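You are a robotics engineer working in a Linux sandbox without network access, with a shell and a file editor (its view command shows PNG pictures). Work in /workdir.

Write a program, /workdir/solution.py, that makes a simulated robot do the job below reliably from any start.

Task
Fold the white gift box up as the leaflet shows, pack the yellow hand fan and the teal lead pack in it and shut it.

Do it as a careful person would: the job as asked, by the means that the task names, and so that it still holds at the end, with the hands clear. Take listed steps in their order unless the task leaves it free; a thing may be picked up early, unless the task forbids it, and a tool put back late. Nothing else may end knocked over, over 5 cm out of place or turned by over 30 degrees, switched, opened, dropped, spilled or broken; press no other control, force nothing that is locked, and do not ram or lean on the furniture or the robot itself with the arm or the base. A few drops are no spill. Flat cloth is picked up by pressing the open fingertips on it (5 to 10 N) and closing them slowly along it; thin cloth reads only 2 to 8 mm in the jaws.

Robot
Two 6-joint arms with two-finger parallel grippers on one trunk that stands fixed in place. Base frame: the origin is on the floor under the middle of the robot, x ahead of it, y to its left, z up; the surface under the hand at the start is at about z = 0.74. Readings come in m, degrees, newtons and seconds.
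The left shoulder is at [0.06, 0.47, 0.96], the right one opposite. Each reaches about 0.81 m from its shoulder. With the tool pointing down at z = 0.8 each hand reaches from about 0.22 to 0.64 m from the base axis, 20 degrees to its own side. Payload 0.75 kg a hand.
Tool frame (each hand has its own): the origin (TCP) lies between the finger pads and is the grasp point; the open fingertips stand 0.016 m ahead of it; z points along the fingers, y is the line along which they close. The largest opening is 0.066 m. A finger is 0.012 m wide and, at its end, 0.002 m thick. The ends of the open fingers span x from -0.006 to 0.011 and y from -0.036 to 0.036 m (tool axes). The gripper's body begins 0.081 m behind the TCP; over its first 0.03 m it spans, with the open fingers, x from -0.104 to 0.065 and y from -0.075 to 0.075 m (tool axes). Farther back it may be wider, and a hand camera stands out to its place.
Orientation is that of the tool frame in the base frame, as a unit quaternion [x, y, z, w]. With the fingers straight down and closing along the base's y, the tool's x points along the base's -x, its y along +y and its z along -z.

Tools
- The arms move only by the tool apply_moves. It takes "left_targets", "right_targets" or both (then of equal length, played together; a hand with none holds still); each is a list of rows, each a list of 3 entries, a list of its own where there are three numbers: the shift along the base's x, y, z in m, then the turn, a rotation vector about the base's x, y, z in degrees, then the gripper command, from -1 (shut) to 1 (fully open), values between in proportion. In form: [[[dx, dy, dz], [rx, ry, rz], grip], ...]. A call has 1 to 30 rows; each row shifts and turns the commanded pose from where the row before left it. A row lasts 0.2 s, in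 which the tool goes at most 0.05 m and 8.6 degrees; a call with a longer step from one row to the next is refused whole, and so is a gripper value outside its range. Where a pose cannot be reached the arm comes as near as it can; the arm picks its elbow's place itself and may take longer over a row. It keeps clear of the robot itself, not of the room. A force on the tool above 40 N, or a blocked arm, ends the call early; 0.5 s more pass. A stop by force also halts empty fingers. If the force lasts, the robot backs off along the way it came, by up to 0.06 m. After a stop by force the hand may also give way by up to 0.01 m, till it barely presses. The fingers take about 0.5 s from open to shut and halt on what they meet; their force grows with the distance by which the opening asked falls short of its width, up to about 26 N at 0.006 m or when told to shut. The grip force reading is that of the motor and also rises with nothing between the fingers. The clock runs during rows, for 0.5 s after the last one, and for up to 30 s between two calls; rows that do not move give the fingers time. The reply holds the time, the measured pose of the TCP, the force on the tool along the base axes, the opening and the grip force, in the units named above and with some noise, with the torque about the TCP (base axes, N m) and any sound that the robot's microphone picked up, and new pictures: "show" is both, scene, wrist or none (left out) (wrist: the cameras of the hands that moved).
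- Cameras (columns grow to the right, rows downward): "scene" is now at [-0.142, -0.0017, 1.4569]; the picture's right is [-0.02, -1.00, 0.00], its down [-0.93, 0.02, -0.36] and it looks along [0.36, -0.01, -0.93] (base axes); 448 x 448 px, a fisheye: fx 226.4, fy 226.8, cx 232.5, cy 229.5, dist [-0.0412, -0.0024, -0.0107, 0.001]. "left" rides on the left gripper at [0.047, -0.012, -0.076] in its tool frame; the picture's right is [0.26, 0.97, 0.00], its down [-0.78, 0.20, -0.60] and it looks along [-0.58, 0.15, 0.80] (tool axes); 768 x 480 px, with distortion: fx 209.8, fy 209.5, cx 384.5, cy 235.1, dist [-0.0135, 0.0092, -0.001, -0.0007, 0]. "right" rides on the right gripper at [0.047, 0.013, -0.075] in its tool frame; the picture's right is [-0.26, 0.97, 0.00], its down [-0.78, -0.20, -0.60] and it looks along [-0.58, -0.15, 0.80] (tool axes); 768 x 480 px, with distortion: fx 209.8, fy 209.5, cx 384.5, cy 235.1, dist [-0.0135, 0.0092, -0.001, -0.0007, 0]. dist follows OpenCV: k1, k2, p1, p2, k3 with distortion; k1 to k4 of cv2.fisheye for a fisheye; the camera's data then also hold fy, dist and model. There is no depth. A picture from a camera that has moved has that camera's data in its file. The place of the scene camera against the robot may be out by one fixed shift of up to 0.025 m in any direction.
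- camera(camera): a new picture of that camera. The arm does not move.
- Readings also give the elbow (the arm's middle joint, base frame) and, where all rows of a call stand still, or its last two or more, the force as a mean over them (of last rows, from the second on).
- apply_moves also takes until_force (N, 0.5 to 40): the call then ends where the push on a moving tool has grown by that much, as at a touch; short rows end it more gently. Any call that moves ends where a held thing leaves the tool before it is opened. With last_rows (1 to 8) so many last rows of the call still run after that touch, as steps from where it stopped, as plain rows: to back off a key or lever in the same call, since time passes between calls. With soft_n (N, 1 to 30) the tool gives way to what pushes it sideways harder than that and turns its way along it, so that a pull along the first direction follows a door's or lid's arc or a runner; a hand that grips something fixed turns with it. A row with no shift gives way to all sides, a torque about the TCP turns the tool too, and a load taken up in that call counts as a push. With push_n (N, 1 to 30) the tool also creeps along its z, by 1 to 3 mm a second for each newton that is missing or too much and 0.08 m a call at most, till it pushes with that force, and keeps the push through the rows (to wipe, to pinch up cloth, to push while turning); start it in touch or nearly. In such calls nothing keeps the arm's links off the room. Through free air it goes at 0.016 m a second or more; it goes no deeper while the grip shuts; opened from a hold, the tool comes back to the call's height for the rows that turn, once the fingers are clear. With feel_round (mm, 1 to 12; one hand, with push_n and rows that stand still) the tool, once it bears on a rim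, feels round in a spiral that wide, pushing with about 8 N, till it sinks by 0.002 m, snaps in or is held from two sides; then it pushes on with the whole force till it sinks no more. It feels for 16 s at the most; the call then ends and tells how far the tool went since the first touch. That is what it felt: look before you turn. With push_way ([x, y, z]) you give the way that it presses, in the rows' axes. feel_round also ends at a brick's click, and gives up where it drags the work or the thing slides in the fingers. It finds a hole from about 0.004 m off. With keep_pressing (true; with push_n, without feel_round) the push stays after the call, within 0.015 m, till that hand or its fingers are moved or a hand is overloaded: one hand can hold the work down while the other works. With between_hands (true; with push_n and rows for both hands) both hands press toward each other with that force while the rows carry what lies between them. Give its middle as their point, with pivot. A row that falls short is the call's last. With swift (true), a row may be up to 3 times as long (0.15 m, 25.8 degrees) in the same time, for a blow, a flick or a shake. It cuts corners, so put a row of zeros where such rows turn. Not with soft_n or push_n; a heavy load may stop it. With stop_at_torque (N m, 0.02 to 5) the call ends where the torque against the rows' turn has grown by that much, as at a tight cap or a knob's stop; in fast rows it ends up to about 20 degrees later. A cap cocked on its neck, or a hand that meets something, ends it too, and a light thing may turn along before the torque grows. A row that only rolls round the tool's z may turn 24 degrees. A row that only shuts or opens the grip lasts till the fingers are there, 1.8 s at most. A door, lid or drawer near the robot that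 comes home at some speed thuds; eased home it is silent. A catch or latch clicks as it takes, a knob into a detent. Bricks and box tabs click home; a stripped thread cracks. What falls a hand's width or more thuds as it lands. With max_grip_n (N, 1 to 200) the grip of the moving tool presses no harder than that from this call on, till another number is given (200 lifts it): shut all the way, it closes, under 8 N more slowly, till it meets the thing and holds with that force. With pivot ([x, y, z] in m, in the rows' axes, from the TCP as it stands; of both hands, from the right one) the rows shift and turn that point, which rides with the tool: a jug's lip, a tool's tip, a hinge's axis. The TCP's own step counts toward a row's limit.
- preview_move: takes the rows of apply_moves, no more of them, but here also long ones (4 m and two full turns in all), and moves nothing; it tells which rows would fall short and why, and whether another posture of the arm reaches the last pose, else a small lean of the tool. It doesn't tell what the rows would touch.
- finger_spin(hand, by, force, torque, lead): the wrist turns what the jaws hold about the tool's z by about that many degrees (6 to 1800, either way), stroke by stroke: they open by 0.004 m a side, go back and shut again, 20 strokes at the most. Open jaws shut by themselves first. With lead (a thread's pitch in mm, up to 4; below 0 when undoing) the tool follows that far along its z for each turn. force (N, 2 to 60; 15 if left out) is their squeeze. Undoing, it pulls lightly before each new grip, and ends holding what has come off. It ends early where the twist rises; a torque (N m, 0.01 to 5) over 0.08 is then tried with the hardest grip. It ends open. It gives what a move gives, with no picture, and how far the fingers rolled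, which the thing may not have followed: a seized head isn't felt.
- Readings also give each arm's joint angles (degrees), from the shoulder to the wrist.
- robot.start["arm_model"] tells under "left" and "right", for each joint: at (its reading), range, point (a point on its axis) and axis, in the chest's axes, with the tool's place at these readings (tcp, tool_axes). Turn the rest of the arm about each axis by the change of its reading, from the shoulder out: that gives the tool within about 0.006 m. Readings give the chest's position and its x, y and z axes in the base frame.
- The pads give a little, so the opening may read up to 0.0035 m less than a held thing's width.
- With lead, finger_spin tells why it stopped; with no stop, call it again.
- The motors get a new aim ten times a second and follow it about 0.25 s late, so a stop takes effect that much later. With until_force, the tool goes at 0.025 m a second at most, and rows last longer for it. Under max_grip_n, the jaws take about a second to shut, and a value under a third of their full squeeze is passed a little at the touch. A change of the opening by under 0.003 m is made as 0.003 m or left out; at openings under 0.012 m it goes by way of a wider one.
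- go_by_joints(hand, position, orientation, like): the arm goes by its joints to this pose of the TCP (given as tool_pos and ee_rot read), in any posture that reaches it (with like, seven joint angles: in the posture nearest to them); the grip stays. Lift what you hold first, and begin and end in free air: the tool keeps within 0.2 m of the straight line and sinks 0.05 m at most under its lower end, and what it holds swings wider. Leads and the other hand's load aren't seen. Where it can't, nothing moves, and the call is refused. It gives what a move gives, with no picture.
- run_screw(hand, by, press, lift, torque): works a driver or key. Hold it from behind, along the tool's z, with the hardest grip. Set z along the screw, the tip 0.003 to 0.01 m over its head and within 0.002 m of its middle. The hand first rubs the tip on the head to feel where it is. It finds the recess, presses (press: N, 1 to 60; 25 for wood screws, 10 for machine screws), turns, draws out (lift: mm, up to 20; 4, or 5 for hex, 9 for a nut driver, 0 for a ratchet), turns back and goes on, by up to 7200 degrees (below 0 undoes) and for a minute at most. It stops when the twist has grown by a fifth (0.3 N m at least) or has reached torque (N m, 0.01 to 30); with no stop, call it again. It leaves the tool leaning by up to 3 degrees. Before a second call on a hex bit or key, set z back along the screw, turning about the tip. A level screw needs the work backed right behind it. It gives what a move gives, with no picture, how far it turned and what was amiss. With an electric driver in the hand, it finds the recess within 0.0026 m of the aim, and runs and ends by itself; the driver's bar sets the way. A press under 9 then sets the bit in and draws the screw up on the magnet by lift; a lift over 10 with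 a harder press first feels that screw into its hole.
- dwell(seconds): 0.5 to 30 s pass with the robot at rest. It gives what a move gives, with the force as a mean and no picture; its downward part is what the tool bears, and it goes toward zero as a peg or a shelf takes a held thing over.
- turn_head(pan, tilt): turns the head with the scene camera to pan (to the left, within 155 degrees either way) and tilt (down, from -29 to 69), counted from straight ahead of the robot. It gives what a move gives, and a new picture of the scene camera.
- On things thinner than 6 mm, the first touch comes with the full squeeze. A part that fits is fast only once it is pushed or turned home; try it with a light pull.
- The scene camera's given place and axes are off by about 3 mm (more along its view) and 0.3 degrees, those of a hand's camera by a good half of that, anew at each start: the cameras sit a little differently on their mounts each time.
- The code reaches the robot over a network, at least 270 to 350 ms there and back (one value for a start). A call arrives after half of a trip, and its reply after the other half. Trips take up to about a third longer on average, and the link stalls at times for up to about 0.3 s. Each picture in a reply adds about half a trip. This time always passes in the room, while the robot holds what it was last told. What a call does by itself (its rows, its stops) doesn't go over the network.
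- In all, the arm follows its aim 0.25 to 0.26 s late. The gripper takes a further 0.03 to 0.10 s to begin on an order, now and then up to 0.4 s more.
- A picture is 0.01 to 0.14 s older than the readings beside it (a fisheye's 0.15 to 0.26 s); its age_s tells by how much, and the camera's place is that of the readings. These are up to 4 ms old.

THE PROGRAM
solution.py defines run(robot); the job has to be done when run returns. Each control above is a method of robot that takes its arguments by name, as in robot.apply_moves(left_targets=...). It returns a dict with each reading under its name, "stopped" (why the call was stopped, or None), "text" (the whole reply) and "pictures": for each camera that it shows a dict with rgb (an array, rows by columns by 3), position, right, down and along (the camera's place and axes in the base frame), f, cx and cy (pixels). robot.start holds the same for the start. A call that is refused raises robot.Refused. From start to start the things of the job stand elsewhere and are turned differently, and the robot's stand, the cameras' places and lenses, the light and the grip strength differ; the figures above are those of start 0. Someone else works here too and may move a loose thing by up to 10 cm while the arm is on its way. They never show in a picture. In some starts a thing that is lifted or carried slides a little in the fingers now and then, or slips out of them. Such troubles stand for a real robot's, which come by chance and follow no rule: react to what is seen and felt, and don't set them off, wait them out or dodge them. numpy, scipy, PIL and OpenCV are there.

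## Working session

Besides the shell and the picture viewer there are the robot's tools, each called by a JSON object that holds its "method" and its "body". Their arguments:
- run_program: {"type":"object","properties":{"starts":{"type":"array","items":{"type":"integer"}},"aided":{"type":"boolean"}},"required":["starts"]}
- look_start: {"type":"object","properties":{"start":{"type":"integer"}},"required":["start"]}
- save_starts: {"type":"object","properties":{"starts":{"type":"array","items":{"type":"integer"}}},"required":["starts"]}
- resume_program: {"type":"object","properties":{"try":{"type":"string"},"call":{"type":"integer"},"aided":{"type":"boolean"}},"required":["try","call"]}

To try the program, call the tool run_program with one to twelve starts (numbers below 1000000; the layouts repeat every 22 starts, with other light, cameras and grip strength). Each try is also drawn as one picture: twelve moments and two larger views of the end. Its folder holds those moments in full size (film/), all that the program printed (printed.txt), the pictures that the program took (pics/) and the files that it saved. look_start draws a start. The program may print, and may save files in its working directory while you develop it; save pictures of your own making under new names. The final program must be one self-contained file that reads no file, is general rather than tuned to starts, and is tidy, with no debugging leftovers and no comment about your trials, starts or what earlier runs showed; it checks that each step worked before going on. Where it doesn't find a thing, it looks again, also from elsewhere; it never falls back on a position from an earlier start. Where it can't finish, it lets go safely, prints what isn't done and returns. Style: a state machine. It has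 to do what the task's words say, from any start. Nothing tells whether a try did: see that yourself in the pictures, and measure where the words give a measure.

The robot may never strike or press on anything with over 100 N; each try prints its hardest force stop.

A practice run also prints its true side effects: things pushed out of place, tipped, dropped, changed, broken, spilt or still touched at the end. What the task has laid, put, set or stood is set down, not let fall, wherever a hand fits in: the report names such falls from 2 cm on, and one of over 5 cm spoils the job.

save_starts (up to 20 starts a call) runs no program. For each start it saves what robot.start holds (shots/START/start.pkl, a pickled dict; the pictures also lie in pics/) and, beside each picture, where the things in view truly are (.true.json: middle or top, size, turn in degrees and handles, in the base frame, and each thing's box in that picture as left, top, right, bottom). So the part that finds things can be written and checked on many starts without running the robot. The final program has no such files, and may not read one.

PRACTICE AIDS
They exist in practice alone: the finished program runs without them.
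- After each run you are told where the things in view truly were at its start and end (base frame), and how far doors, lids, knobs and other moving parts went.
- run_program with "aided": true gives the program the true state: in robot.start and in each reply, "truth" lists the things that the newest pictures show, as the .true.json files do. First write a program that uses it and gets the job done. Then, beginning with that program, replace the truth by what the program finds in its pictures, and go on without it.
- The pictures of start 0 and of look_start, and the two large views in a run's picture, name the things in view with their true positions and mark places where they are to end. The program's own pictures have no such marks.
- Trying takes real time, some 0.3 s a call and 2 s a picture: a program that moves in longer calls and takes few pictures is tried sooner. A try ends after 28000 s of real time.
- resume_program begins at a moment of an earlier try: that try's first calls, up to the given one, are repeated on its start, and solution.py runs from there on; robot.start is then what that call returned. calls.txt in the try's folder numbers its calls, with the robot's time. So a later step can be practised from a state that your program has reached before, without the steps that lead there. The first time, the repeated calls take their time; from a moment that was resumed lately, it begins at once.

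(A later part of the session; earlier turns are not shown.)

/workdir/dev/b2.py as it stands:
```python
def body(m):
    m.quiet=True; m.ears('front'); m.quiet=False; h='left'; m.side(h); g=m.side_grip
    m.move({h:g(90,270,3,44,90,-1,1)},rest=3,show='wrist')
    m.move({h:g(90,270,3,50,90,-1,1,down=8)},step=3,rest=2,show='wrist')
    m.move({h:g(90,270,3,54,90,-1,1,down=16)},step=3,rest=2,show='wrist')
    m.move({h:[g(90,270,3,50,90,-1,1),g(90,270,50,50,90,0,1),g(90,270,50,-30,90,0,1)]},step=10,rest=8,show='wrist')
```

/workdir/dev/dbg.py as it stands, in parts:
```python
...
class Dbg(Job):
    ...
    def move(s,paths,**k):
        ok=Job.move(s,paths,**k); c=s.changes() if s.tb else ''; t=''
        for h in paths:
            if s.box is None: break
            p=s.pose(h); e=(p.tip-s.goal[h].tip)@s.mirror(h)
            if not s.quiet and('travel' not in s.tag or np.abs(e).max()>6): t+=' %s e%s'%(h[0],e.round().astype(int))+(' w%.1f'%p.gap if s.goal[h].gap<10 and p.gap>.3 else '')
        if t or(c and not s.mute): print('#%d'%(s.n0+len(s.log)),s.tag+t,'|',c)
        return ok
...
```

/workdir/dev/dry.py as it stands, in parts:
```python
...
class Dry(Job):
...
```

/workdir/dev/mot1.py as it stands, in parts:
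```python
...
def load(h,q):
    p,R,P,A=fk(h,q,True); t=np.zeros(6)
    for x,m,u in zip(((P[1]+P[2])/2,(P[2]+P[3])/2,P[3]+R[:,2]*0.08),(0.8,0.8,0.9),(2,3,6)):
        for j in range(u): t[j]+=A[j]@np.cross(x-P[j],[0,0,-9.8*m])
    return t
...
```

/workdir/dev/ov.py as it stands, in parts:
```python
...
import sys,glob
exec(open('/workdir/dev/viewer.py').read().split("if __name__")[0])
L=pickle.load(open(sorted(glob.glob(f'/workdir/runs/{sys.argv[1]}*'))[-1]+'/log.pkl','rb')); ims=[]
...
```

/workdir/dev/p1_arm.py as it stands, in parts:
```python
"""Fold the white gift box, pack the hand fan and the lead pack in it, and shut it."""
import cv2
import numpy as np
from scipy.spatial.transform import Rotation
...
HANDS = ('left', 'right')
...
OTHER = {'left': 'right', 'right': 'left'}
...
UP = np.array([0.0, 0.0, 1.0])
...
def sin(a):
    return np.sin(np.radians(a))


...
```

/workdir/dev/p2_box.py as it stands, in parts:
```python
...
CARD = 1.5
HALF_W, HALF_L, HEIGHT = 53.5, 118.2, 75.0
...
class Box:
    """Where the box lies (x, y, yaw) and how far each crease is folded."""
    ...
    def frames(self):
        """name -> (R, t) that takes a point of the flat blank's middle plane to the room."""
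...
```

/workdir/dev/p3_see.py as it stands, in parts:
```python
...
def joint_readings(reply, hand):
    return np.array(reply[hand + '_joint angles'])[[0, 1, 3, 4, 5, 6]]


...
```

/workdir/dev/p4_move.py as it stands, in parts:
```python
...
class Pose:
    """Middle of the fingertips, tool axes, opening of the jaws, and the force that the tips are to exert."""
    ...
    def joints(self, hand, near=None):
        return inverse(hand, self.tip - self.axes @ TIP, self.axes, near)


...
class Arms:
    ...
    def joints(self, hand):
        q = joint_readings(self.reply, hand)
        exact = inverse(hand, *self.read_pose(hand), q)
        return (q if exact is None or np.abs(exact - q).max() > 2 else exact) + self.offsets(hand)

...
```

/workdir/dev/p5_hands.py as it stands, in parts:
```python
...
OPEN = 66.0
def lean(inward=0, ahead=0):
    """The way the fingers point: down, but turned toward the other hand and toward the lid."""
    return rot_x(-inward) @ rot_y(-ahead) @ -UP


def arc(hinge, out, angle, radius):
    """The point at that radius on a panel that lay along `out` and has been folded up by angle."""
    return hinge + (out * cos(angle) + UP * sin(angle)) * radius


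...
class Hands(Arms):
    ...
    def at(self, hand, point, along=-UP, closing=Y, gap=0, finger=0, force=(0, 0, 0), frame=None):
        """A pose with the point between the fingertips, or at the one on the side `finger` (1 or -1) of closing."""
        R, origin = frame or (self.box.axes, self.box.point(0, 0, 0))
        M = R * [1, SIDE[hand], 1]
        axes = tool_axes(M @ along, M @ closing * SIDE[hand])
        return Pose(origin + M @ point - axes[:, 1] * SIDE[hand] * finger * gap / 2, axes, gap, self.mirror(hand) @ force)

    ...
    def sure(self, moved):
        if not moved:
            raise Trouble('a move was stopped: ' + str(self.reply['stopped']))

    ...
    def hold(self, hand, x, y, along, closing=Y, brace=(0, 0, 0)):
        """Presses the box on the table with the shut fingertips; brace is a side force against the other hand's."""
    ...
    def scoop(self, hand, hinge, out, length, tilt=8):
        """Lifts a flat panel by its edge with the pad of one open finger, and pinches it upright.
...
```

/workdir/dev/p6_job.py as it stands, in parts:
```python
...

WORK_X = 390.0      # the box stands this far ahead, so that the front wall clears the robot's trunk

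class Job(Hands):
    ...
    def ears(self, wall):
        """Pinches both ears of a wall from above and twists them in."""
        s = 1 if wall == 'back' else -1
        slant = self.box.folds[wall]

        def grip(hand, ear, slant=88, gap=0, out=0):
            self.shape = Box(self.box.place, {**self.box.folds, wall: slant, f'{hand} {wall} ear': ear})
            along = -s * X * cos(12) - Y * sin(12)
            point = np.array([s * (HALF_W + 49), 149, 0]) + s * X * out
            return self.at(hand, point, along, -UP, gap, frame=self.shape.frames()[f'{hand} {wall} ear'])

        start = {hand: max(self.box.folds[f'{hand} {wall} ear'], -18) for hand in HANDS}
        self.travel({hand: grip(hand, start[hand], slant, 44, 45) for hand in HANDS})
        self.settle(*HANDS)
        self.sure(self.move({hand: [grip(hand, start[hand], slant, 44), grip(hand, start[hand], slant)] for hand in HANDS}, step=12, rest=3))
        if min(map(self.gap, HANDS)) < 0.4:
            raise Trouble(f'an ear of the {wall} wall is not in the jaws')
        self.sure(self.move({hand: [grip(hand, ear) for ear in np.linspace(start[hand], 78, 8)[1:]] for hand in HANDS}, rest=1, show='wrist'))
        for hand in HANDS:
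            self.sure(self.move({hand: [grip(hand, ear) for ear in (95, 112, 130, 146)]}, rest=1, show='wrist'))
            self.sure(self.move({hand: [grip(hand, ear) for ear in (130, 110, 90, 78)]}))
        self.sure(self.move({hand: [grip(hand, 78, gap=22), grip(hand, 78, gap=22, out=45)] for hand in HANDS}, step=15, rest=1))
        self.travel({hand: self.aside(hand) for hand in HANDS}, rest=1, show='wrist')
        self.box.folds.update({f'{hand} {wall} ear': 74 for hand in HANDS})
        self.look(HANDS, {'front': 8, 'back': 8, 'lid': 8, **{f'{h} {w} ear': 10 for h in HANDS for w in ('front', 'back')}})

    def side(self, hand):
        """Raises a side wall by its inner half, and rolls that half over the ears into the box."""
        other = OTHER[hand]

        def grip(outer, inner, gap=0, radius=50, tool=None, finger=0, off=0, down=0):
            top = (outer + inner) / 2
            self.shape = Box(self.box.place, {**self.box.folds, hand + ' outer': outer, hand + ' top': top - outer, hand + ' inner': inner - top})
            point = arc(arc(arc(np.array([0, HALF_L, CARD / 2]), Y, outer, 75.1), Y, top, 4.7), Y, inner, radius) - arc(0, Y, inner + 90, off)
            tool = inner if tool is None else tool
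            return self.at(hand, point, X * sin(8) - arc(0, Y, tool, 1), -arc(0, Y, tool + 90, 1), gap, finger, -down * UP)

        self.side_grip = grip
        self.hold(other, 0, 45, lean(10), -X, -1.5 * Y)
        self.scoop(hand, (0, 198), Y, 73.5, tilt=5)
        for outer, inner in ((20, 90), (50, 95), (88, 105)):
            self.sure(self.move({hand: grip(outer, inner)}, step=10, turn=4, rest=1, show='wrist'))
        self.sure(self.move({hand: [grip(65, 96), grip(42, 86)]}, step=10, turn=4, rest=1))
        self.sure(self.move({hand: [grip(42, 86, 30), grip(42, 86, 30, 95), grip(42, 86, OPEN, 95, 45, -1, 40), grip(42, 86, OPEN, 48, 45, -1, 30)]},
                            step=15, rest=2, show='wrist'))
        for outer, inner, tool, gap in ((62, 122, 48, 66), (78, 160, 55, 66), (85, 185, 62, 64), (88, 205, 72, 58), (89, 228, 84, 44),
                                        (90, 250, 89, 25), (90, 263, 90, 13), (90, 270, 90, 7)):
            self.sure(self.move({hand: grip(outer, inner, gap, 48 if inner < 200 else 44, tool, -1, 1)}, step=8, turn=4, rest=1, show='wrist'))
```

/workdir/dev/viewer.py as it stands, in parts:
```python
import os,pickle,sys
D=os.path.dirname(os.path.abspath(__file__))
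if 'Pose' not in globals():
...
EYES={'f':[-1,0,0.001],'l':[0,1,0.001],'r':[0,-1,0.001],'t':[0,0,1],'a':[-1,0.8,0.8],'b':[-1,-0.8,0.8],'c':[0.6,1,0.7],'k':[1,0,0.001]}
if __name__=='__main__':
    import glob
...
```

{"method": "resume_program", "body": {"try": "025_start2", "call": 82, "aided": true}}

```text
start 2: the program ran to its end; ended at 227 s after 1 calls; force stops 0; side effects: none; picture: runs/026_start2/film.png
truly, at the start (base frame, m): white gift box middle [0.312, 0.018, 0.741], turned -86.0 degrees; yellow hand fan middle [0.448, 0.446, 0.774], turned -15.0 degrees; white gift box inside top [0.316, 0.018, 0.742], turned -86.0 degrees; teal lead pack middle [0.44, -0.285, 0.751], turned -155.0 degrees; white gift box left back ear middle [0.393, 0.163, 0.741], turned to 0.0 degrees (shut 90.0, open 0.0); white gift box left lid wing middle [0.484, 0.167, 0.741], turned to 0.0 degrees (shut 90.0, open 0.0); white gift box left inner wall middle [0.298, 0.253, 0.741], turned to 0.0 degrees (shut 90.0, open 0.0); white gift box right outer wall middle [0.322, -0.138, 0.741], turned to -0.0 degrees (shut 90.0, open 0.0); white gift box right back ear middle [0.41, -0.116, 0.741], turned to 0.0 degrees (shut 90.0, open 0.0); white gift box left wall top middle [0.3, 0.214, 0.741], turned to 0.0 degrees (shut 90.0, open 0.0); white gift box back wall middle [0.403, 0.024, 0.741], turned to -0.0 degrees (shut 90.0, open 0.0); white gift box right wall top middle [0.324, -0.177, 0.741], turned to 0.0 degrees (shut 90.0, open 0.0); white gift box left outer wall middle [0.303, 0.174, 0.741], turned to -0.0 degrees (shut 90.0, open 0.0); white gift box right front ear middle [0.232, -0.127, 0.741], turned to -0.0 degrees (shut 90.0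, open 0.0); white gift box front wall middle [0.222, 0.013, 0.741], turned to -0.0 degrees (shut 90.0, open 0.0); white gift box right inner wall middle [0.327, -0.216, 0.741], turned to 0.0 degrees (shut 90.0, open 0.0)
truly, at the end (base frame, m): white gift box middle [0.379, -0.002, 0.741], turned -87.0 degrees; yellow hand fan middle [0.448, 0.446, 0.774], turned -15.0 degrees; white gift box inside top [0.383, -0.002, 0.742], turned -87.0 degrees; teal lead pack middle [0.44, -0.285, 0.751], turned -155.0 degrees; white gift box right front ear middle [0.314, -0.142, 0.775], turned to -33.2 degrees (shut 90.0, open 0.0); white gift box left front ear middle [0.3, 0.13, 0.775], turned to -33.2 degrees (shut 90.0, open 0.0); white gift box right outer wall middle [0.387, -0.158, 0.741], turned to 0.1 degrees (shut 90.0, open 0.0); white gift box right back ear middle [0.429, -0.121, 0.783], turned to 76.2 degrees (shut 90.0, open 0.0); white gift box right wall top middle [0.389, -0.198, 0.741], turned to -0.1 degrees (shut 90.0, open 0.0); white gift box left back ear middle [0.416, 0.121, 0.783], turned to 76.5 degrees (shut 90.0, open 0.0); white gift box left outer wall middle [0.37, 0.154, 0.741], turned to 0.1 degrees (shut 90.0, open 0.0); white gift box left wall top middle [0.368, 0.193, 0.741], turned to 0.4 degrees (shut 90.0, open 0.0); white gift box right inner wall middle [0.391, -0.237, 0.741], turned to -0.1 degrees (shut 90.0, open 0.0); white gift box front wall middle [0.32, -0.005, 0.778], turned to 82.1 degrees (shut 90.0, open 0.0); white gift box left inner wall middle [0.366, 0.232, 0.742], turned to 0.4 degrees (shut 90.0, open 0.0); white gift box right lid wing middle [0.518, -0.11, 0.834], turned to 80.9 degrees (shut 90.0, open 0.0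)
truly, parts that move: white gift box left back ear turns from 90 (shut) to 0 (open) degrees: 0 at the start, -24.3 to 145.9 on the way, 76.5 at the end; white gift box left lid wing turns from 90 (shut) to 0 (open) degrees: 0 at the start, 0 to 172 on the way, 88 at the end; white gift box left inner wall turns from 90 (shut) to 0 (open) degrees: 0 at the start, 0 to 0.5 on the way, 0.4 at the end; white gift box right outer wall turns from 90 (shut) to 0 (open) degrees: -0 at the start, -0 to 0.3 on the way, 0.1 at the end; white gift box right back ear turns from 90 (shut) to 0 (open) degrees: 0 at the start, -24.3 to 145.2 on the way, 76.2 at the end; white gift box left wall top turns from 90 (shut) to 0 (open) degrees: 0 at the start, -0.1 to 0.6 on the way, 0.4 at the end; white gift box back wall turns from 90 (shut) to 0 (open) degrees: -0 at the start, -0 to 153.7 on the way, 69.8 at the end; white gift box right wall top turns from 90 (shut) to 0 (open) degrees: 0 at the start, -0.2 to 0 on the way, -0.1 at the end
  !! 83 None ['left hand out of reach, approached as far as the arm can: row 15 (row 15: joint 6 at its end (1 is at the shoulder); short by 0.013 m and 1.0 degrees)']
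<run_path>.Trouble: a move was stopped: None ['body:961', 'ears:857', 'travel:676', 'sure:680']
real 3 (379, -2, 3.0, 0) back=70 front=82 lbe=76 lfe=-33 lw=88 lid=-75 rbe=76 rfe=-33 rw=81
```

```bash
cd /workdir; python3 - <<'E'
import pickle
exec(open('dev/viewer.py').read().split("if __name__")[0].replace("os.path.dirname(os.path.abspath(__file__))","'/workdir/dev'"))
np.set_printoptions(precision=0,suppress=True)
for r,ns in(('025_start2',(82,83,84,85,86)),('026_start2',(83,))):
  for l in pickle.load(open(f'runs/{r}/log.pkl','rb')):
    if l['n'] in ns: print(l['n'],l['tag'],*[(joint_readings(l['r'],h),Pose(**l['goal'][h]).joints(h)) for h in HANDS],l['error']['left'][:6])
s=pickle.load(open('shots/2/start.pkl','rb')); print([j['range'] for j in s['arm_model']['left']['joints']] if 'joints' in s['arm_model']['left'] else s['arm_model']['left'])
E
```

```text
82 travel<ears (array([36., 11., 98.,  9., 66., 46.]), array([37., 11., 98.,  8., 65., 45.])) (array([33., 12., 95., 11., 67., 37.]), array([33., 13., 95.,  9., 67., 36.])) [ 0.  0. -0. -0. -1. -0.]
83 travel<ears (array([  60.,    3.,  114.,  -14.,   49., -143.]), array([  62.,   13.,  122.,  -23.,   31., -155.])) (array([  56.,    1.,  117.,   -9.,   45., -153.]), array([  58.,   11.,  125.,  -19.,   27., -167.])) [ 0.  0. -0. -0. -1. -0.]
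84 travel<ears (array([  62.,   12.,  122.,  -23.,   32., -155.]), array([  62.,   13.,  122.,  -23.,   31., -155.])) (array([  58.,   10.,  125.,  -17.,   26., -167.]), array([  58.,   11.,  125.,  -19.,   27., -167.])) [ 0.  0. -0. -0. -1. -0.]
85 ears (array([  60.,   20.,  123.,  -30.,   24., -148.]), array([  61.,   20.,  122.,  -29.,   23., -150.])) (array([  56.,   18.,  126.,  -24.,   18., -160.]), array([  56.,   18.,  125.,  -26.,   20., -161.])) [ 0.  0. -0. -0. -1. -0.]
86 ears (array([  57.,   20.,  121.,  -13.,   26., -175.]), array([46., 36., 87., 10., 62., 55.])) (array([  54.,   18.,  125.,  -14.,   20., -174.]), array([44., 36., 86.,  9., 63., 49.])) [ 0.  0. -0. -0. -1. -0.]
83 travel<ears (array([ 58.,   4., 118., -11.,  42., 175.]), array([  59.,   12.,  122.,  -16.,   30., -179.])) (array([ 54.,   4., 122.,  -5.,  35., 164.]), array([ 54.,  11., 124., -10.,  27., 166.])) [ 0.  0. -0. -0. -1. -0.]
{'at': [26.02, 11.66, 0.0, 88.54, 0.02, 80.39, 25.98], 'range': [[-175.0, 175.0], [-104.0, 70.0], [0.0, 0.0], [2.0, 178.0], [-175.0, 175.0], [-105.0, 126.0], [-175.0, 175.0]], 'point': [[0.06, 0.47, -0.048], [0.06, 0.47, 0.0], [0.06, 0.47, 0.0], [0.1669, 0.4178, 0.2818], [0.3438, 0.3315, 0.2464], [0.4322, 0.2883, 0.2287], [0.4312, 0.2888, 0.124]], 'axis': [[0.0, 0.0, -1.0], [0.4386, 0.8987, 0.0], [0.0, 0.0, 0.0], [0.4386, 0.8987, 0.0], [-0.8845, 0.4317, 0.177], [0.4386, 0.8987, -0.0004], [0.0094, -0.0041, 0.9999]], 'slides': [False, False, False, False, False, False, False], 'tcp': [0.4304, 0.2891, 0.029], 'tool_axes': [[-1.0, -0.0002, 0.0086], [-0.0002, 1.0, 0.0041], [-0.0086, 0.0041, -1.0]]}
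```

```bash
cd /workdir/dev; python3 - <<'E'
s=open('p6_job.py').read()
s=s.replace("start = {hand: max(self.box.folds[f'{hand} {wall} ear'], -18) for hand in HANDS}","start = {hand: self.box.folds[f'{hand} {wall} ear'] for hand in HANDS}").replace("slant, 44","slant, 36")
s=s.replace("return self.at(hand, point, along, -UP, gap, frame=self.shape.frames()[f'{hand} {wall} ear'])","return self.at(hand, point, along, -UP * FLIP[wall], gap, frame=self.shape.frames()[f'{hand} {wall} ear'])").replace("WORK_X = 390.0","FLIP = {'back': 1, 'front': -1}\nWORK_X = 390.0")
open('p6_job.py','w').write(s)
E
cat > /tmp/q.py <<'E'
import sys; sys.argv=['x']; __file__='/workdir/dev/dry.py'
exec(open(__file__).read().split("if __name__=='__main__':")[0])
m=Dry((380,0,3)); m.headroom=175; m.box.folds.update({'front':82,'back':70,'lid':-75,**{f'{h} {w} ear':-33 for h in HANDS for w in('front','back')},'left wing':88,'right wing':88})
o=m.move
def mv(p,**k):
    o(p,**k); print(m.n,*[m.goal[h].joints(h).round() for h in p])
m.move=mv
m.ears('back'); m.ears('front')
E
python3 /tmp/q.py; cd ..; ./mk p1_arm.py p2_box.py p3_see.py p4_move.py p5_hands.py p6_job.py st.py dbg.py b2.py
```

```text
  1 mv<travel {right stretched: 25, right UNREACH: ([ 489.9, -138.1,  822.9]), lf+1/left wing: 0.0, rf-1/right wing: 0.0}Traceback (most recent call last):
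  File "/tmp/q.py", line 8, in <module>
    m.ears('back'); m.ears('front')
    ~~~~~~^^^^^^^^
  File "<string>", line 123, in ears
  File "<string>", line 62, in travel
  File "/tmp/q.py", line 6, in mv
    o(p,**k); print(m.n,*[m.goal[h].joints(h).round() for h in p])
                          ^^^^^^^^^^^^^^^^^^^^^^^^^
AttributeError: 'NoneType' object has no attribute 'round'
```

```bash
cd /workdir; sed -i "s/(380,0,3)/(395,0,3)/; s/'back':70/'back':80/" /tmp/q.py; python3 /tmp/q.py
```

```text
  1 mv<travel {lf+1/left wing: 0.0, rf-1/right wing: 0.0}
1 [ 31.  48.  58.  18.  83. -92.] [ 31.  55.  45.  17.  90. -95.]Traceback (most recent call last):
  File "/tmp/q.py", line 8, in <module>
    m.ears('back'); m.ears('front')
    ~~~~~~^^^^^^^^
  File "<string>", line 123, in ears
  File "<string>", line 62, in travel
  File "<string>", line 66, in sure
Trouble: a move was stopped: None
```

{"method": "resume_program", "body": {"try": "025_start2", "call": 82, "aided": true}}

```text
start 2: the program ran to its end; ended at 246 s after 6 calls; force stops 0; side effects: gift box right front ear is still touched; gift box left front ear is still touched; picture: runs/027_start2/film.png
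truly, at the start (base frame, m): white gift box middle [0.312, 0.018, 0.741], turned -86.0 degrees; yellow hand fan middle [0.448, 0.446, 0.774], turned -15.0 degrees; white gift box inside top [0.316, 0.018, 0.742], turned -86.0 degrees; teal lead pack middle [0.44, -0.285, 0.751], turned -155.0 degrees; white gift box left back ear middle [0.393, 0.163, 0.741], turned to 0.0 degrees (shut 90.0, open 0.0); white gift box left lid wing middle [0.484, 0.167, 0.741], turned to 0.0 degrees (shut 90.0, open 0.0); white gift box left inner wall middle [0.298, 0.253, 0.741], turned to 0.0 degrees (shut 90.0, open 0.0); white gift box right outer wall middle [0.322, -0.138, 0.741], turned to -0.0 degrees (shut 90.0, open 0.0); white gift box right back ear middle [0.41, -0.116, 0.741], turned to 0.0 degrees (shut 90.0, open 0.0); white gift box left wall top middle [0.3, 0.214, 0.741], turned to 0.0 degrees (shut 90.0, open 0.0); white gift box back wall middle [0.403, 0.024, 0.741], turned to -0.0 degrees (shut 90.0, open 0.0); white gift box right wall top middle [0.324, -0.177, 0.741], turned to 0.0 degrees (shut 90.0, open 0.0); white gift box left outer wall middle [0.303, 0.174, 0.741], turned to -0.0 degrees (shut 90.0, open 0.0); white gift box right front ear middle [0.232, -0.127, 0.741], turned to -0.0 degrees (shut 90.0, open 0.0); white gift box front wall middle [0.222, 0.013, 0.741], turned to -0.0 degrees (shut 90.0, open 0.0); white gift box right inner wall middle [0.327, -0.216, 0.741], turned to 0.0 degrees (shut 90.0, open 0.0)
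truly, at the end (base frame, m): white gift box middle [0.374, -0.007, 0.742], turned -87.0 degrees; yellow hand fan middle [0.448, 0.446, 0.774], turned -15.0 degrees; white gift box inside top [0.378, -0.006, 0.743], turned -87.0 degrees; teal lead pack middle [0.441, -0.286, 0.751], turned -156.0 degrees; white gift box left front ear middle [0.337, 0.114, 0.78], turned to 74.7 degrees (shut 90.0, open 0.0); white gift box right front ear middle [0.341, -0.107, 0.78], turned to 136.7 degrees (shut 90.0, open 0.0); white gift box left back ear middle [0.417, 0.117, 0.783], turned to 76.4 degrees (shut 90.0, open 0.0); white gift box left outer wall middle [0.367, 0.149, 0.742], turned to 0.1 degrees (shut 90.0, open 0.0); white gift box right back ear middle [0.428, -0.126, 0.784], turned to 76.2 degrees (shut 90.0, open 0.0); white gift box front wall middle [0.32, -0.009, 0.781], turned to 87.4 degrees (shut 90.0, open 0.0); white gift box left wall top middle [0.365, 0.189, 0.742], turned to 0.4 degrees (shut 90.0, open 0.0); white gift box right outer wall middle [0.381, -0.162, 0.743], turned to -0.1 degrees (shut 90.0, open 0.0); white gift box left inner wall middle [0.364, 0.228, 0.743], turned to 0.4 degrees (shut 90.0, open 0.0); white gift box right wall top middle [0.383, -0.202, 0.743], turned to -0.1 degrees (shut 90.0, open 0.0); white gift box back wall middle [0.444, -0.003, 0.775], turned to 65.4 degrees (shut 90.0, open 0.0); white gift box right inner wall middle [0.385, -0.241, 0.743], turned to -0.1 degrees (shut 90.0, open 0.0)
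truly, parts that move: white gift box left back ear turns from 90 (shut) to 0 (open) degrees: 0 at the start, 0 to 76.5 on the way, 76.4 at the end; white gift box left lid wing turns from 90 (shut) to 0 (open) degrees: 0 at the start, 0 to 88 on the way, 88 at the end; white gift box left inner wall turns from 90 (shut) to 0 (open) degrees: 0 at the start, 0 to 0.4 on the way, 0.4 at the end; white gift box right outer wall turns from 90 (shut) to 0 (open) degrees: -0 at the start, -0.1 to 0.1 on the way, -0.1 at the end; white gift box right back ear turns from 90 (shut) to 0 (open) degrees: 0 at the start, 0 to 76.2 on the way, 76.2 at the end; white gift box left wall top turns from 90 (shut) to 0 (open) degrees: 0 at the start, 0 to 0.4 on the way, 0.4 at the end; white gift box back wall turns from 90 (shut) to 0 (open) degrees: -0 at the start, -0 to 69.8 on the way, 65.4 at the end; white gift box right wall top turns from 90 (shut) to 0 (open) degrees: 0 at the start, -0.1 to 0 on the way, -0.1 at the end
#84 ears | box=(379,-3,3.0,0)
#85 ears | back=67 box=(374,-4,3.0,1) front=88 lfe=77 rfe=77
#86 ears | box=(374,-3,2.0,1) lfe=143
#87 ears | box=(375,-5,3.0,1) lfe=76
  !! 88 None ['right hand out of reach, approached as far as the arm can: row 11 (row 11: joint 6 at its end (1 is at the shoulder); short by 0.0 m and 3.0 degrees)']
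#88 ears | back=65 box=(374,-7,3.0,1) rfe=137
<run_path>.Trouble: a move was stopped: None ['body:962', 'ears:865', 'sure:680']
real 33 (374, -7, 3.0, 1) back=65 front=87 lbe=76 lfe=75 lw=88 lid=-75 rbe=76 rfe=137 rw=81
```

```bash
cd /workdir/dev; sed -i 's/for ear in (95, 112, 130, 146)/for ear in (97, 115, 133)/; s/for ear in (130, 110, 90, 78)/for ear in (115, 95, 72)/; s/grip(hand, 78, gap/grip(hand, 72, gap/g; s/start\[hand\], 78, 8/start[hand], 72, 8/; s/{wall} ear.: 74/{wall} ear'"'"': 70/' p6_job.py; cd ..; ./mk p1_arm.py p2_box.py p3_see.py p4_move.py p5_hands.py p6_job.py st.py dbg.py b2.py
```

```text
(no output)
```

{"method": "resume_program", "body": {"try": "025_start2", "call": 82, "aided": true}}

```text
start 2: the program ran to its end; ended at 319 s after 33 calls; force stops 0; side effects: gift box is still touched; picture: runs/028_start2/film.png
truly, at the start (base frame, m): white gift box middle [0.312, 0.018, 0.741], turned -86.0 degrees; yellow hand fan middle [0.448, 0.446, 0.774], turned -15.0 degrees; white gift box inside top [0.316, 0.018, 0.742], turned -86.0 degrees; teal lead pack middle [0.44, -0.285, 0.751], turned -155.0 degrees; white gift box left back ear middle [0.393, 0.163, 0.741], turned to 0.0 degrees (shut 90.0, open 0.0); white gift box left lid wing middle [0.484, 0.167, 0.741], turned to 0.0 degrees (shut 90.0, open 0.0); white gift box left inner wall middle [0.298, 0.253, 0.741], turned to 0.0 degrees (shut 90.0, open 0.0); white gift box right outer wall middle [0.322, -0.138, 0.741], turned to -0.0 degrees (shut 90.0, open 0.0); white gift box right back ear middle [0.41, -0.116, 0.741], turned to 0.0 degrees (shut 90.0, open 0.0); white gift box left wall top middle [0.3, 0.214, 0.741], turned to 0.0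 degrees (shut 90.0, open 0.0); white gift box back wall middle [0.403, 0.024, 0.741], turned to -0.0 degrees (shut 90.0, open 0.0); white gift box right wall top middle [0.324, -0.177, 0.741], turned to 0.0 degrees (shut 90.0, open 0.0); white gift box left outer wall middle [0.303, 0.174, 0.741], turned to -0.0 degrees (shut 90.0, open 0.0); white gift box right front ear middle [0.232, -0.127, 0.741], turned to -0.0 degrees (shut 90.0, open 0.0); white gift box front wall middle [0.222, 0.013, 0.741], turned to -0.0 degrees (shut 90.0, open 0.0); white gift box right inner wall middle [0.327, -0.216, 0.741], turned to 0.0 degrees (shut 90.0, open 0.0)
truly, at the end (base frame, m): white gift box middle [0.375, -0.002, 0.741], turned -86.0 degrees; yellow hand fan middle [0.448, 0.446, 0.774], turned -15.0 degrees; white gift box inside top [0.379, -0.002, 0.742], turned -86.0 degrees; teal lead pack middle [0.441, -0.286, 0.751], turned -156.0 degrees; white gift box left inner wall middle [0.365, 0.131, 0.819], turned to 74.2 degrees (shut 90.0, open 0.0); white gift box left wall top middle [0.363, 0.164, 0.801], turned to 30.2 degrees (shut 90.0, open 0.0); white gift box right back ear middle [0.432, -0.12, 0.783], turned to 76.1 degrees (shut 90.0, open 0.0); white gift box right front ear middle [0.338, -0.13, 0.782], turned to 68.6 degrees (shut 90.0, open 0.0); white gift box front wall middle [0.308, -0.007, 0.776], turned to 69.1 degrees (shut 90.0, open 0.0); white gift box left back ear middle [0.415, 0.122, 0.783], turned to 76.4 degrees (shut 90.0, open 0.0); white gift box back wall middle [0.445, 0.002, 0.775], turned to 63.6 degrees (shut 90.0, open 0.0); white gift box left front ear middle [0.321, 0.118, 0.782], turned to 71.1 degrees (shut 90.0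, open 0.0); white gift box left outer wall middle [0.365, 0.14, 0.77], turned to 50.4 degrees (shut 90.0, open 0.0); white gift box right outer wall middle [0.385, -0.158, 0.741], turned to 0.4 degrees (shut 90.0, open 0.0); white gift box right wall top middle [0.388, -0.198, 0.741], turned to -0.1 degrees (shut 90.0, open 0.0); white gift box left lid wing middle [0.51, 0.118, 0.826], turned to 87.9 degrees (shut 90.0, open 0.0)
truly, parts that move: white gift box left back ear turns from 90 (shut) to 0 (open) degrees: 0 at the start, 0 to 90 on the way, 76.4 at the end; white gift box left lid wing turns from 90 (shut) to 0 (open) degrees: 0 at the start, 0 to 88 on the way, 87.9 at the end; white gift box left inner wall turns from 90 (shut) to 0 (open) degrees: 0 at the start, 0 to 127.3 on the way, 74.2 at the end; white gift box right outer wall turns from 90 (shut) to 0 (open) degrees: -0 at the start, -0 to 0.6 on the way, 0.4 at the end; white gift box right back ear turns from 90 (shut) to 0 (open) degrees: 0 at the start, 0 to 76.2 on the way, 76.1 at the end; white gift box left wall top turns from 90 (shut) to 0 (open) degrees: 0 at the start, 0 to 54.8 on the way, 30.2 at the end; white gift box back wall turns from 90 (shut) to 0 (open) degrees: -0 at the start, -0 to 69.8 on the way, 63.6 at the end; white gift box right wall top turns from 90 (shut) to 0 (open) degrees: 0 at the start, -0.1 to 0 on the way, -0.1 at the end
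#84 ears | box=(379,-3,3.0,0) front=80
#85 ears | back=67 box=(374,-4,3.0,1) front=88 lfe=71 rfe=71
#86 ears | box=(374,-3,3.0,1) lfe=132
#87 ears | box=(375,-4,3.0,1) lfe=72
#88 ears | box=(374,-6,3.0,1) lfe=70 rfe=132
#89 ears | box=(376,-4,3.0,1) lfe=72 rfe=72
#90 ears | box=(378,-4,3.0,12) front=83 lfe=69 rfe=69
  look 91 t257 [380.  -7.   3.] err [-2.1 -1.1  0.6] 251 front=81/83(1) back=53/66(23) lid=-74/-75(13) lfe=70/69(1) lbe=78/76(9) rfe=70/69(1) rbe=78/76(8)
#92 travel<hold | back=65 box=(377,-4,3.0,8)
#93 hold<side r e[-2  3 -2] | box=(376,-4,3.0,0)
#95 scoop<side l e[-3 -1 -1] | 
  . edge [-3.  72.8 -0.6]
#96 scoop<side l e[-4 -2 -4] | li=40 lo=6 lt=16
#97 scoop<side l e[ 1  3 -3] | li=60 lo=4 lt=14
#98 scoop<side l e[ 1  0 -1] w0.8 | li=70 lo=6 lt=12
#99 side l e[-1 -1 -5] w1.0 | box=(376,-4,4.0,0) li=54 lo=27 lt=8
#100 side l e[-2 -1 -7] w1.0 | box=(375,-3,4.0,0) front=74 lfe=76 li=35 lo=54 lt=4
#101 side l e[-1  2 -9] w0.8 | box=(375,-3,4.0,1) front=72 lbe=89 lfe=89 li=16 lo=88 lt=1
#102 side l e[-3 -4 -6] w1.0 | box=(375,-3,4.0,0) lbe=76 lfe=72 li=35 lo=48 lt=3
#103 side l e[ 1 -1  0] | lfe=69 lo=41
#104 side l e[-1  0 -3] | front=70 lbe=79 lfe=81 li=47 lo=69 lt=6
#105 side l e[ 0  1 -3] | lbe=87 lfe=88 li=67 lo=86 lt=11
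#106 side l e[ 0  1 -2] | box=(375,-2,4.0,0) lbe=90 lfe=90 li=85 lo=90 lt=15
#107 side l e[ 0  1 -2] | lbe=88 lfe=88 li=106 lo=86
#108 side l e[ 1  1 -2] | li=127 lo=90 lt=13
#109 side l e[ 0  1 -1] | lbe=90 lfe=90 lt=34
#110 side l e[0 0 0] | lt=44
#111 side l e[ 1  0 -1] w7.5 | lt=50
#112  l e[1 3 0] w5.5 | lt=53
#113  l e[1 3 3] w5.5 | 
#114  l e[0 3 0] w5.5 | li=125 lt=55
#115  l e[ 1  0 -2] | lbe=76 lfe=71 li=74 lo=50 lt=30
real 128 (375, -2, 4.0, 0) back=64 front=69 lbe=76 lfe=71 li=74 lo=50 lt=30 lw=88 lid=-74 rbe=76 rfe=69 rw=81
```

```bash
cd /workdir/dev; python3 - <<'E'
s=open('p6_job.py').read()
a=s.index("    def side(self, hand):")
s=s[:a]+'''    def side_grip(self, hand, outer, inner, gap=0, radius=50, tool=None, finger=0, off=0, pull=0):
        """A pose at the inner side wall, with both halves at these angles to the table."""
        top = (outer + inner) / 2
        self.shape = Box(self.box.place, {**self.box.folds, hand + ' outer': outer, hand + ' top': top - outer, hand + ' inner': inner - top})
        point = arc(arc(arc(np.array([0, HALF_L, CARD / 2]), Y, outer, 75.1), Y, top, 4.7), Y, inner, radius) - arc(0, Y, inner + 90, off)
        tool = inner if tool is None else tool
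        return self.at(hand, point, X * sin(8) - arc(0, Y, tool, 1), -arc(0, Y, tool + 90, 1), gap, finger, arc(0, Y, inner, pull))

    def raise_side(self, hand):
        """Raises a side wall by its inner half."""
        grip = partial(self.side_grip, hand)
        self.hold(OTHER[hand], 0, 45, lean(10), -X, -1.5 * Y)
        self.scoop(hand, (0, 198), Y, 73.5, tilt=5)
        for outer, inner in ((20, 90), (50, 95), (88, 105)):
            self.sure(self.move({hand: grip(outer, inner)}, step=10, turn=4, rest=1, show='wrist'))
        self.sure(self.move({hand: [grip(65, 96), grip(42, 86)]}, step=10, turn=4, rest=1))
        self.sure(self.move({hand: [grip(42, 86, 30), grip(42, 86, 30, 95), grip(42, 86, OPEN, 95, 45, -1, 40), grip(42, 86, OPEN, 48, 45, -1, 30)]},
                            step=15, rest=2, show='wrist'))

    def roll_side(self, hand):
        """Rolls the inner half over the ears into the box."""
        grip = partial(self.side_grip, hand)
        self.sure(self.move({hand: grip(42, 86, OPEN, 18, 45, -1, 20)}, step=10))
        for outer, inner, tool, gap, radius, pull in ((60, 103, 45, 66, 15, 0), (88, 132, 48, 66, 13, 0), (90, 155, 52, 58, 18, 1.5),
                                                      (90, 180, 58, 46, 24, 1.5), (90, 205, 68, 42, 31, 1.5), (90, 228, 80, 36, 38, 1.5),
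                                                      (90, 250, 88, 25, 45, 1.5), (90, 263, 90, 14, 50, 1.5), (90, 270, 90, 7, 53, 1.5)):
            self.sure(self.move({hand: grip(outer, inner, gap, radius, tool, -1, 1, pull)}, step=6, turn=4, rest=1, show='wrist'))

'''
open('p6_job.py','w').write(s)
s=open('p1_arm.py').read()
s=s.replace("import cv2\n","from functools import partial\n\nimport cv2\n")
open('p1_arm.py','w').write(s)
E
cat > b2.py <<'E'
def body(m):
    m.quiet=False; h='left'; m.roll_side(h); g=partial(m.side_grip,h)
    m.move({h:g(90,270,3,53,90,-1,1)},rest=3,show='wrist')
    m.move({h:[g(90,270,3,50,90,-1,1),g(90,270,50,50,90,0,1),g(90,270,50,-30,90,0,1)]},step=10,rest=8,show='wrist')
E
python3 state.py 028_start2 103; cd ..; ./mk p1_arm.py p2_box.py p3_see.py p4_move.py p5_hands.py p6_job.py st.py dbg.py b2.py
```

```text
side 290.9
```

{"method": "resume_program", "body": {"try": "028_start2", "call": 103, "aided": true}}

```text
start 2: the program ran to its end; ended at 312 s after 10 calls; force stops 0; side effects: gift box is still touched; gift box left side is still touched; gift box left inner is still touched; picture: runs/029_start2/film.png
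truly, at the start (base frame, m): white gift box middle [0.312, 0.018, 0.741], turned -86.0 degrees; yellow hand fan middle [0.448, 0.446, 0.774], turned -15.0 degrees; white gift box inside top [0.316, 0.018, 0.742], turned -86.0 degrees; teal lead pack middle [0.44, -0.285, 0.751], turned -155.0 degrees; white gift box left back ear middle [0.393, 0.163, 0.741], turned to 0.0 degrees (shut 90.0, open 0.0); white gift box left lid wing middle [0.484, 0.167, 0.741], turned to 0.0 degrees (shut 90.0, open 0.0); white gift box left inner wall middle [0.298, 0.253, 0.741], turned to 0.0 degrees (shut 90.0, open 0.0); white gift box right outer wall middle [0.322, -0.138, 0.741], turned to -0.0 degrees (shut 90.0, open 0.0); white gift box right back ear middle [0.41, -0.116, 0.741], turned to 0.0 degrees (shut 90.0, open 0.0); white gift box left wall top middle [0.3, 0.214, 0.741], turned to 0.0 degrees (shut 90.0, open 0.0); white gift box back wall middle [0.403, 0.024, 0.741], turned to -0.0 degrees (shut 90.0, open 0.0); white gift box right wall top middle [0.324, -0.177, 0.741], turned to 0.0 degrees (shut 90.0, open 0.0); white gift box left outer wall middle [0.303, 0.174, 0.741], turned to -0.0 degrees (shut 90.0, open 0.0); white gift box right front ear middle [0.232, -0.127, 0.741], turned to -0.0 degrees (shut 90.0, open 0.0); white gift box front wall middle [0.222, 0.013, 0.741], turned to -0.0 degrees (shut 90.0, open 0.0); white gift box right inner wall middle [0.327, -0.216, 0.741], turned to 0.0 degrees (shut 90.0, open 0.0)
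truly, at the end (base frame, m): white gift box middle [0.375, -0.002, 0.741], turned -86.0 degrees; yellow hand fan middle [0.448, 0.446, 0.774], turned -15.0 degrees; white gift box inside top [0.379, -0.002, 0.742], turned -86.0 degrees; teal lead pack middle [0.441, -0.286, 0.751], turned -156.0 degrees; white gift box left outer wall middle [0.367, 0.115, 0.779], turned to 90.3 degrees (shut 90.0, open 0.0); white gift box left inner wall middle [0.367, 0.11, 0.782], turned to 126.7 degrees (shut 90.0, open 0.0); white gift box left wall top middle [0.367, 0.113, 0.818], turned to 50.9 degrees (shut 90.0, open 0.0); white gift box left back ear middle [0.415, 0.117, 0.784], turned to 89.8 degrees (shut 90.0, open 0.0); white gift box left front ear middle [0.324, 0.11, 0.783], turned to 89.9 degrees (shut 90.0, open 0.0); white gift box right back ear middle [0.432, -0.12, 0.783], turned to 76.1 degrees (shut 90.0, open 0.0); white gift box right front ear middle [0.339, -0.13, 0.782], turned to 68.6 degrees (shut 90.0, open 0.0); white gift box front wall middle [0.309, -0.007, 0.776], turned to 70.3 degrees (shut 90.0, open 0.0); white gift box back wall middle [0.445, 0.002, 0.775], turned to 63.4 degrees (shut 90.0, open 0.0); white gift box right outer wall middle [0.385, -0.158, 0.741], turned to 0.4 degrees (shut 90.0, open 0.0); white gift box right wall top middle [0.388, -0.198, 0.741], turned to -0.1 degrees (shut 90.0, open 0.0); white gift box left lid wing middle [0.511, 0.118, 0.826], turned to 87.9 degrees (shut 90.0, open 0.0)
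truly, parts that move: white gift box left back ear turns from 90 (shut) to 0 (open) degrees: 0 at the start, 0 to 100.1 on the way, 89.8 at the end; white gift box left lid wing turns from 90 (shut) to 0 (open) degrees: 0 at the start, 0 to 88 on the way, 87.9 at the end; white gift box left inner wall turns from 90 (shut) to 0 (open) degrees: 0 at the start, 0 to 128.3 on the way, 126.7 at the end; white gift box right outer wall turns from 90 (shut) to 0 (open) degrees: -0 at the start, -0 to 0.6 on the way, 0.4 at the end; white gift box right back ear turns from 90 (shut) to 0 (open) degrees: 0 at the start, 0 to 76.2 on the way, 76.1 at the end; white gift box left wall top turns from 90 (shut) to 0 (open) degrees: 0 at the start, 0 to 50.9 on the way, 50.9 at the end; white gift box back wall turns from 90 (shut) to 0 (open) degrees: -0 at the start, -0 to 69.8 on the way, 63.4 at the end; white gift box right wall top turns from 90 (shut) to 0 (open) degrees: 0 at the start, -0.1 to 0 on the way, -0.1 at the end
#104 roll_side l e[-1  1 -2] | 
#105 roll_side l e[-1  1 -4] | front=70 lfe=79 li=40 lo=63 lt=6
#106 roll_side l e[ 0  1 -3] | lbe=90 lfe=90 li=45 lo=90
#107 roll_side l e[-2 -4 -1] | box=(375,-2,4.0,0) lbe=100 lfe=104 li=56 lo=95 lt=10
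#108 roll_side l e[-4 -3 -1] | li=77 lt=14
#109 roll_side l e[-2 -4 -2] | lbe=90 lfe=90 li=100 lo=90
#110 roll_side l e[-3 -3 -3] | li=123
#111 roll_side l e[-1 -2 -1] | li=128 lt=29
#112 roll_side l e[ 0 -1  0] | lt=43
  !! 113 stopped in row 2 (left hand): the held thing left the tool; the commanded pose is now the measured one []
#113 roll_side l e[0 0 0] w7.7 | lt=51
<run_path>.Trouble: a move was stopped: stopped in row 2 (left hand): the held thing left the tool; the commanded pose is now the measured one ['body:969', 'roll_side:900', 'sure:682']
real 36 (375, -2, 4.0, 0) back=63 front=70 lbe=90 lfe=90 li=127 lo=90 lt=51 lw=88 lid=-74 rbe=76 rfe=69 rw=81
```

```bash
cd /workdir; ls; ls dev; wc -l dev/*.py; cat dev/mk
```

```text
__pycache__
all_left.png
all_scene.png
dev
geo.py
mk
pics
runs
shots
solution.py
start0
tab.py
v.png
an1.py
an2.py
an3.py
an4.py
an5.py
an6.py
an7.py
an8.py
b1.py
b2.py
dbg.py
dry.py
e1.py
e2.py
e3.py
e4.py
e5.py
e6.py
kin.py
mot0.py
mot1.py
ov.py
p1_arm.py
p2_box.py
p3_see.py
p4_move.py
p5_hands.py
p6_job.py
sheet.py
st.py
state.py
t1.py
t2.py
viewer.py
vis.py
x0.py
x1.py
x2.py
x3.py
x4.py
x5.py
    10 dev/an1.py
    36 dev/an2.py
    42 dev/an3.py
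    15 dev/an4.py
    17 dev/an5.py
    18 dev/an6.py
    19 dev/an7.py
    21 dev/an8.py
     3 dev/b1.py
     4 dev/b2.py
    65 dev/dbg.py
    54 dev/dry.py
    19 dev/e1.py
    19 dev/e2.py
    26 dev/e3.py
    11 dev/e4.py
    10 dev/e5.py
    33 dev/e6.py
    30 dev/kin.py
    49 dev/mot0.py
    72 dev/mot1.py
    18 dev/ov.py
   121 dev/p1_arm.py
   118 dev/p2_box.py
   237 dev/p3_see.py
   140 dev/p4_move.py
   121 dev/p5_hands.py
   164 dev/p6_job.py
    16 dev/sheet.py
     1 dev/st.py
     4 dev/state.py
    14 dev/t1.py
    10 dev/t2.py
    73 dev/viewer.py
    24 dev/vis.py
    52 dev/x0.py
    32 dev/x1.py
    47 dev/x2.py
    18 dev/x3.py
    45 dev/x4.py
    20 dev/x5.py
  1848 totalcat: dev/mk: No such file or directory
```

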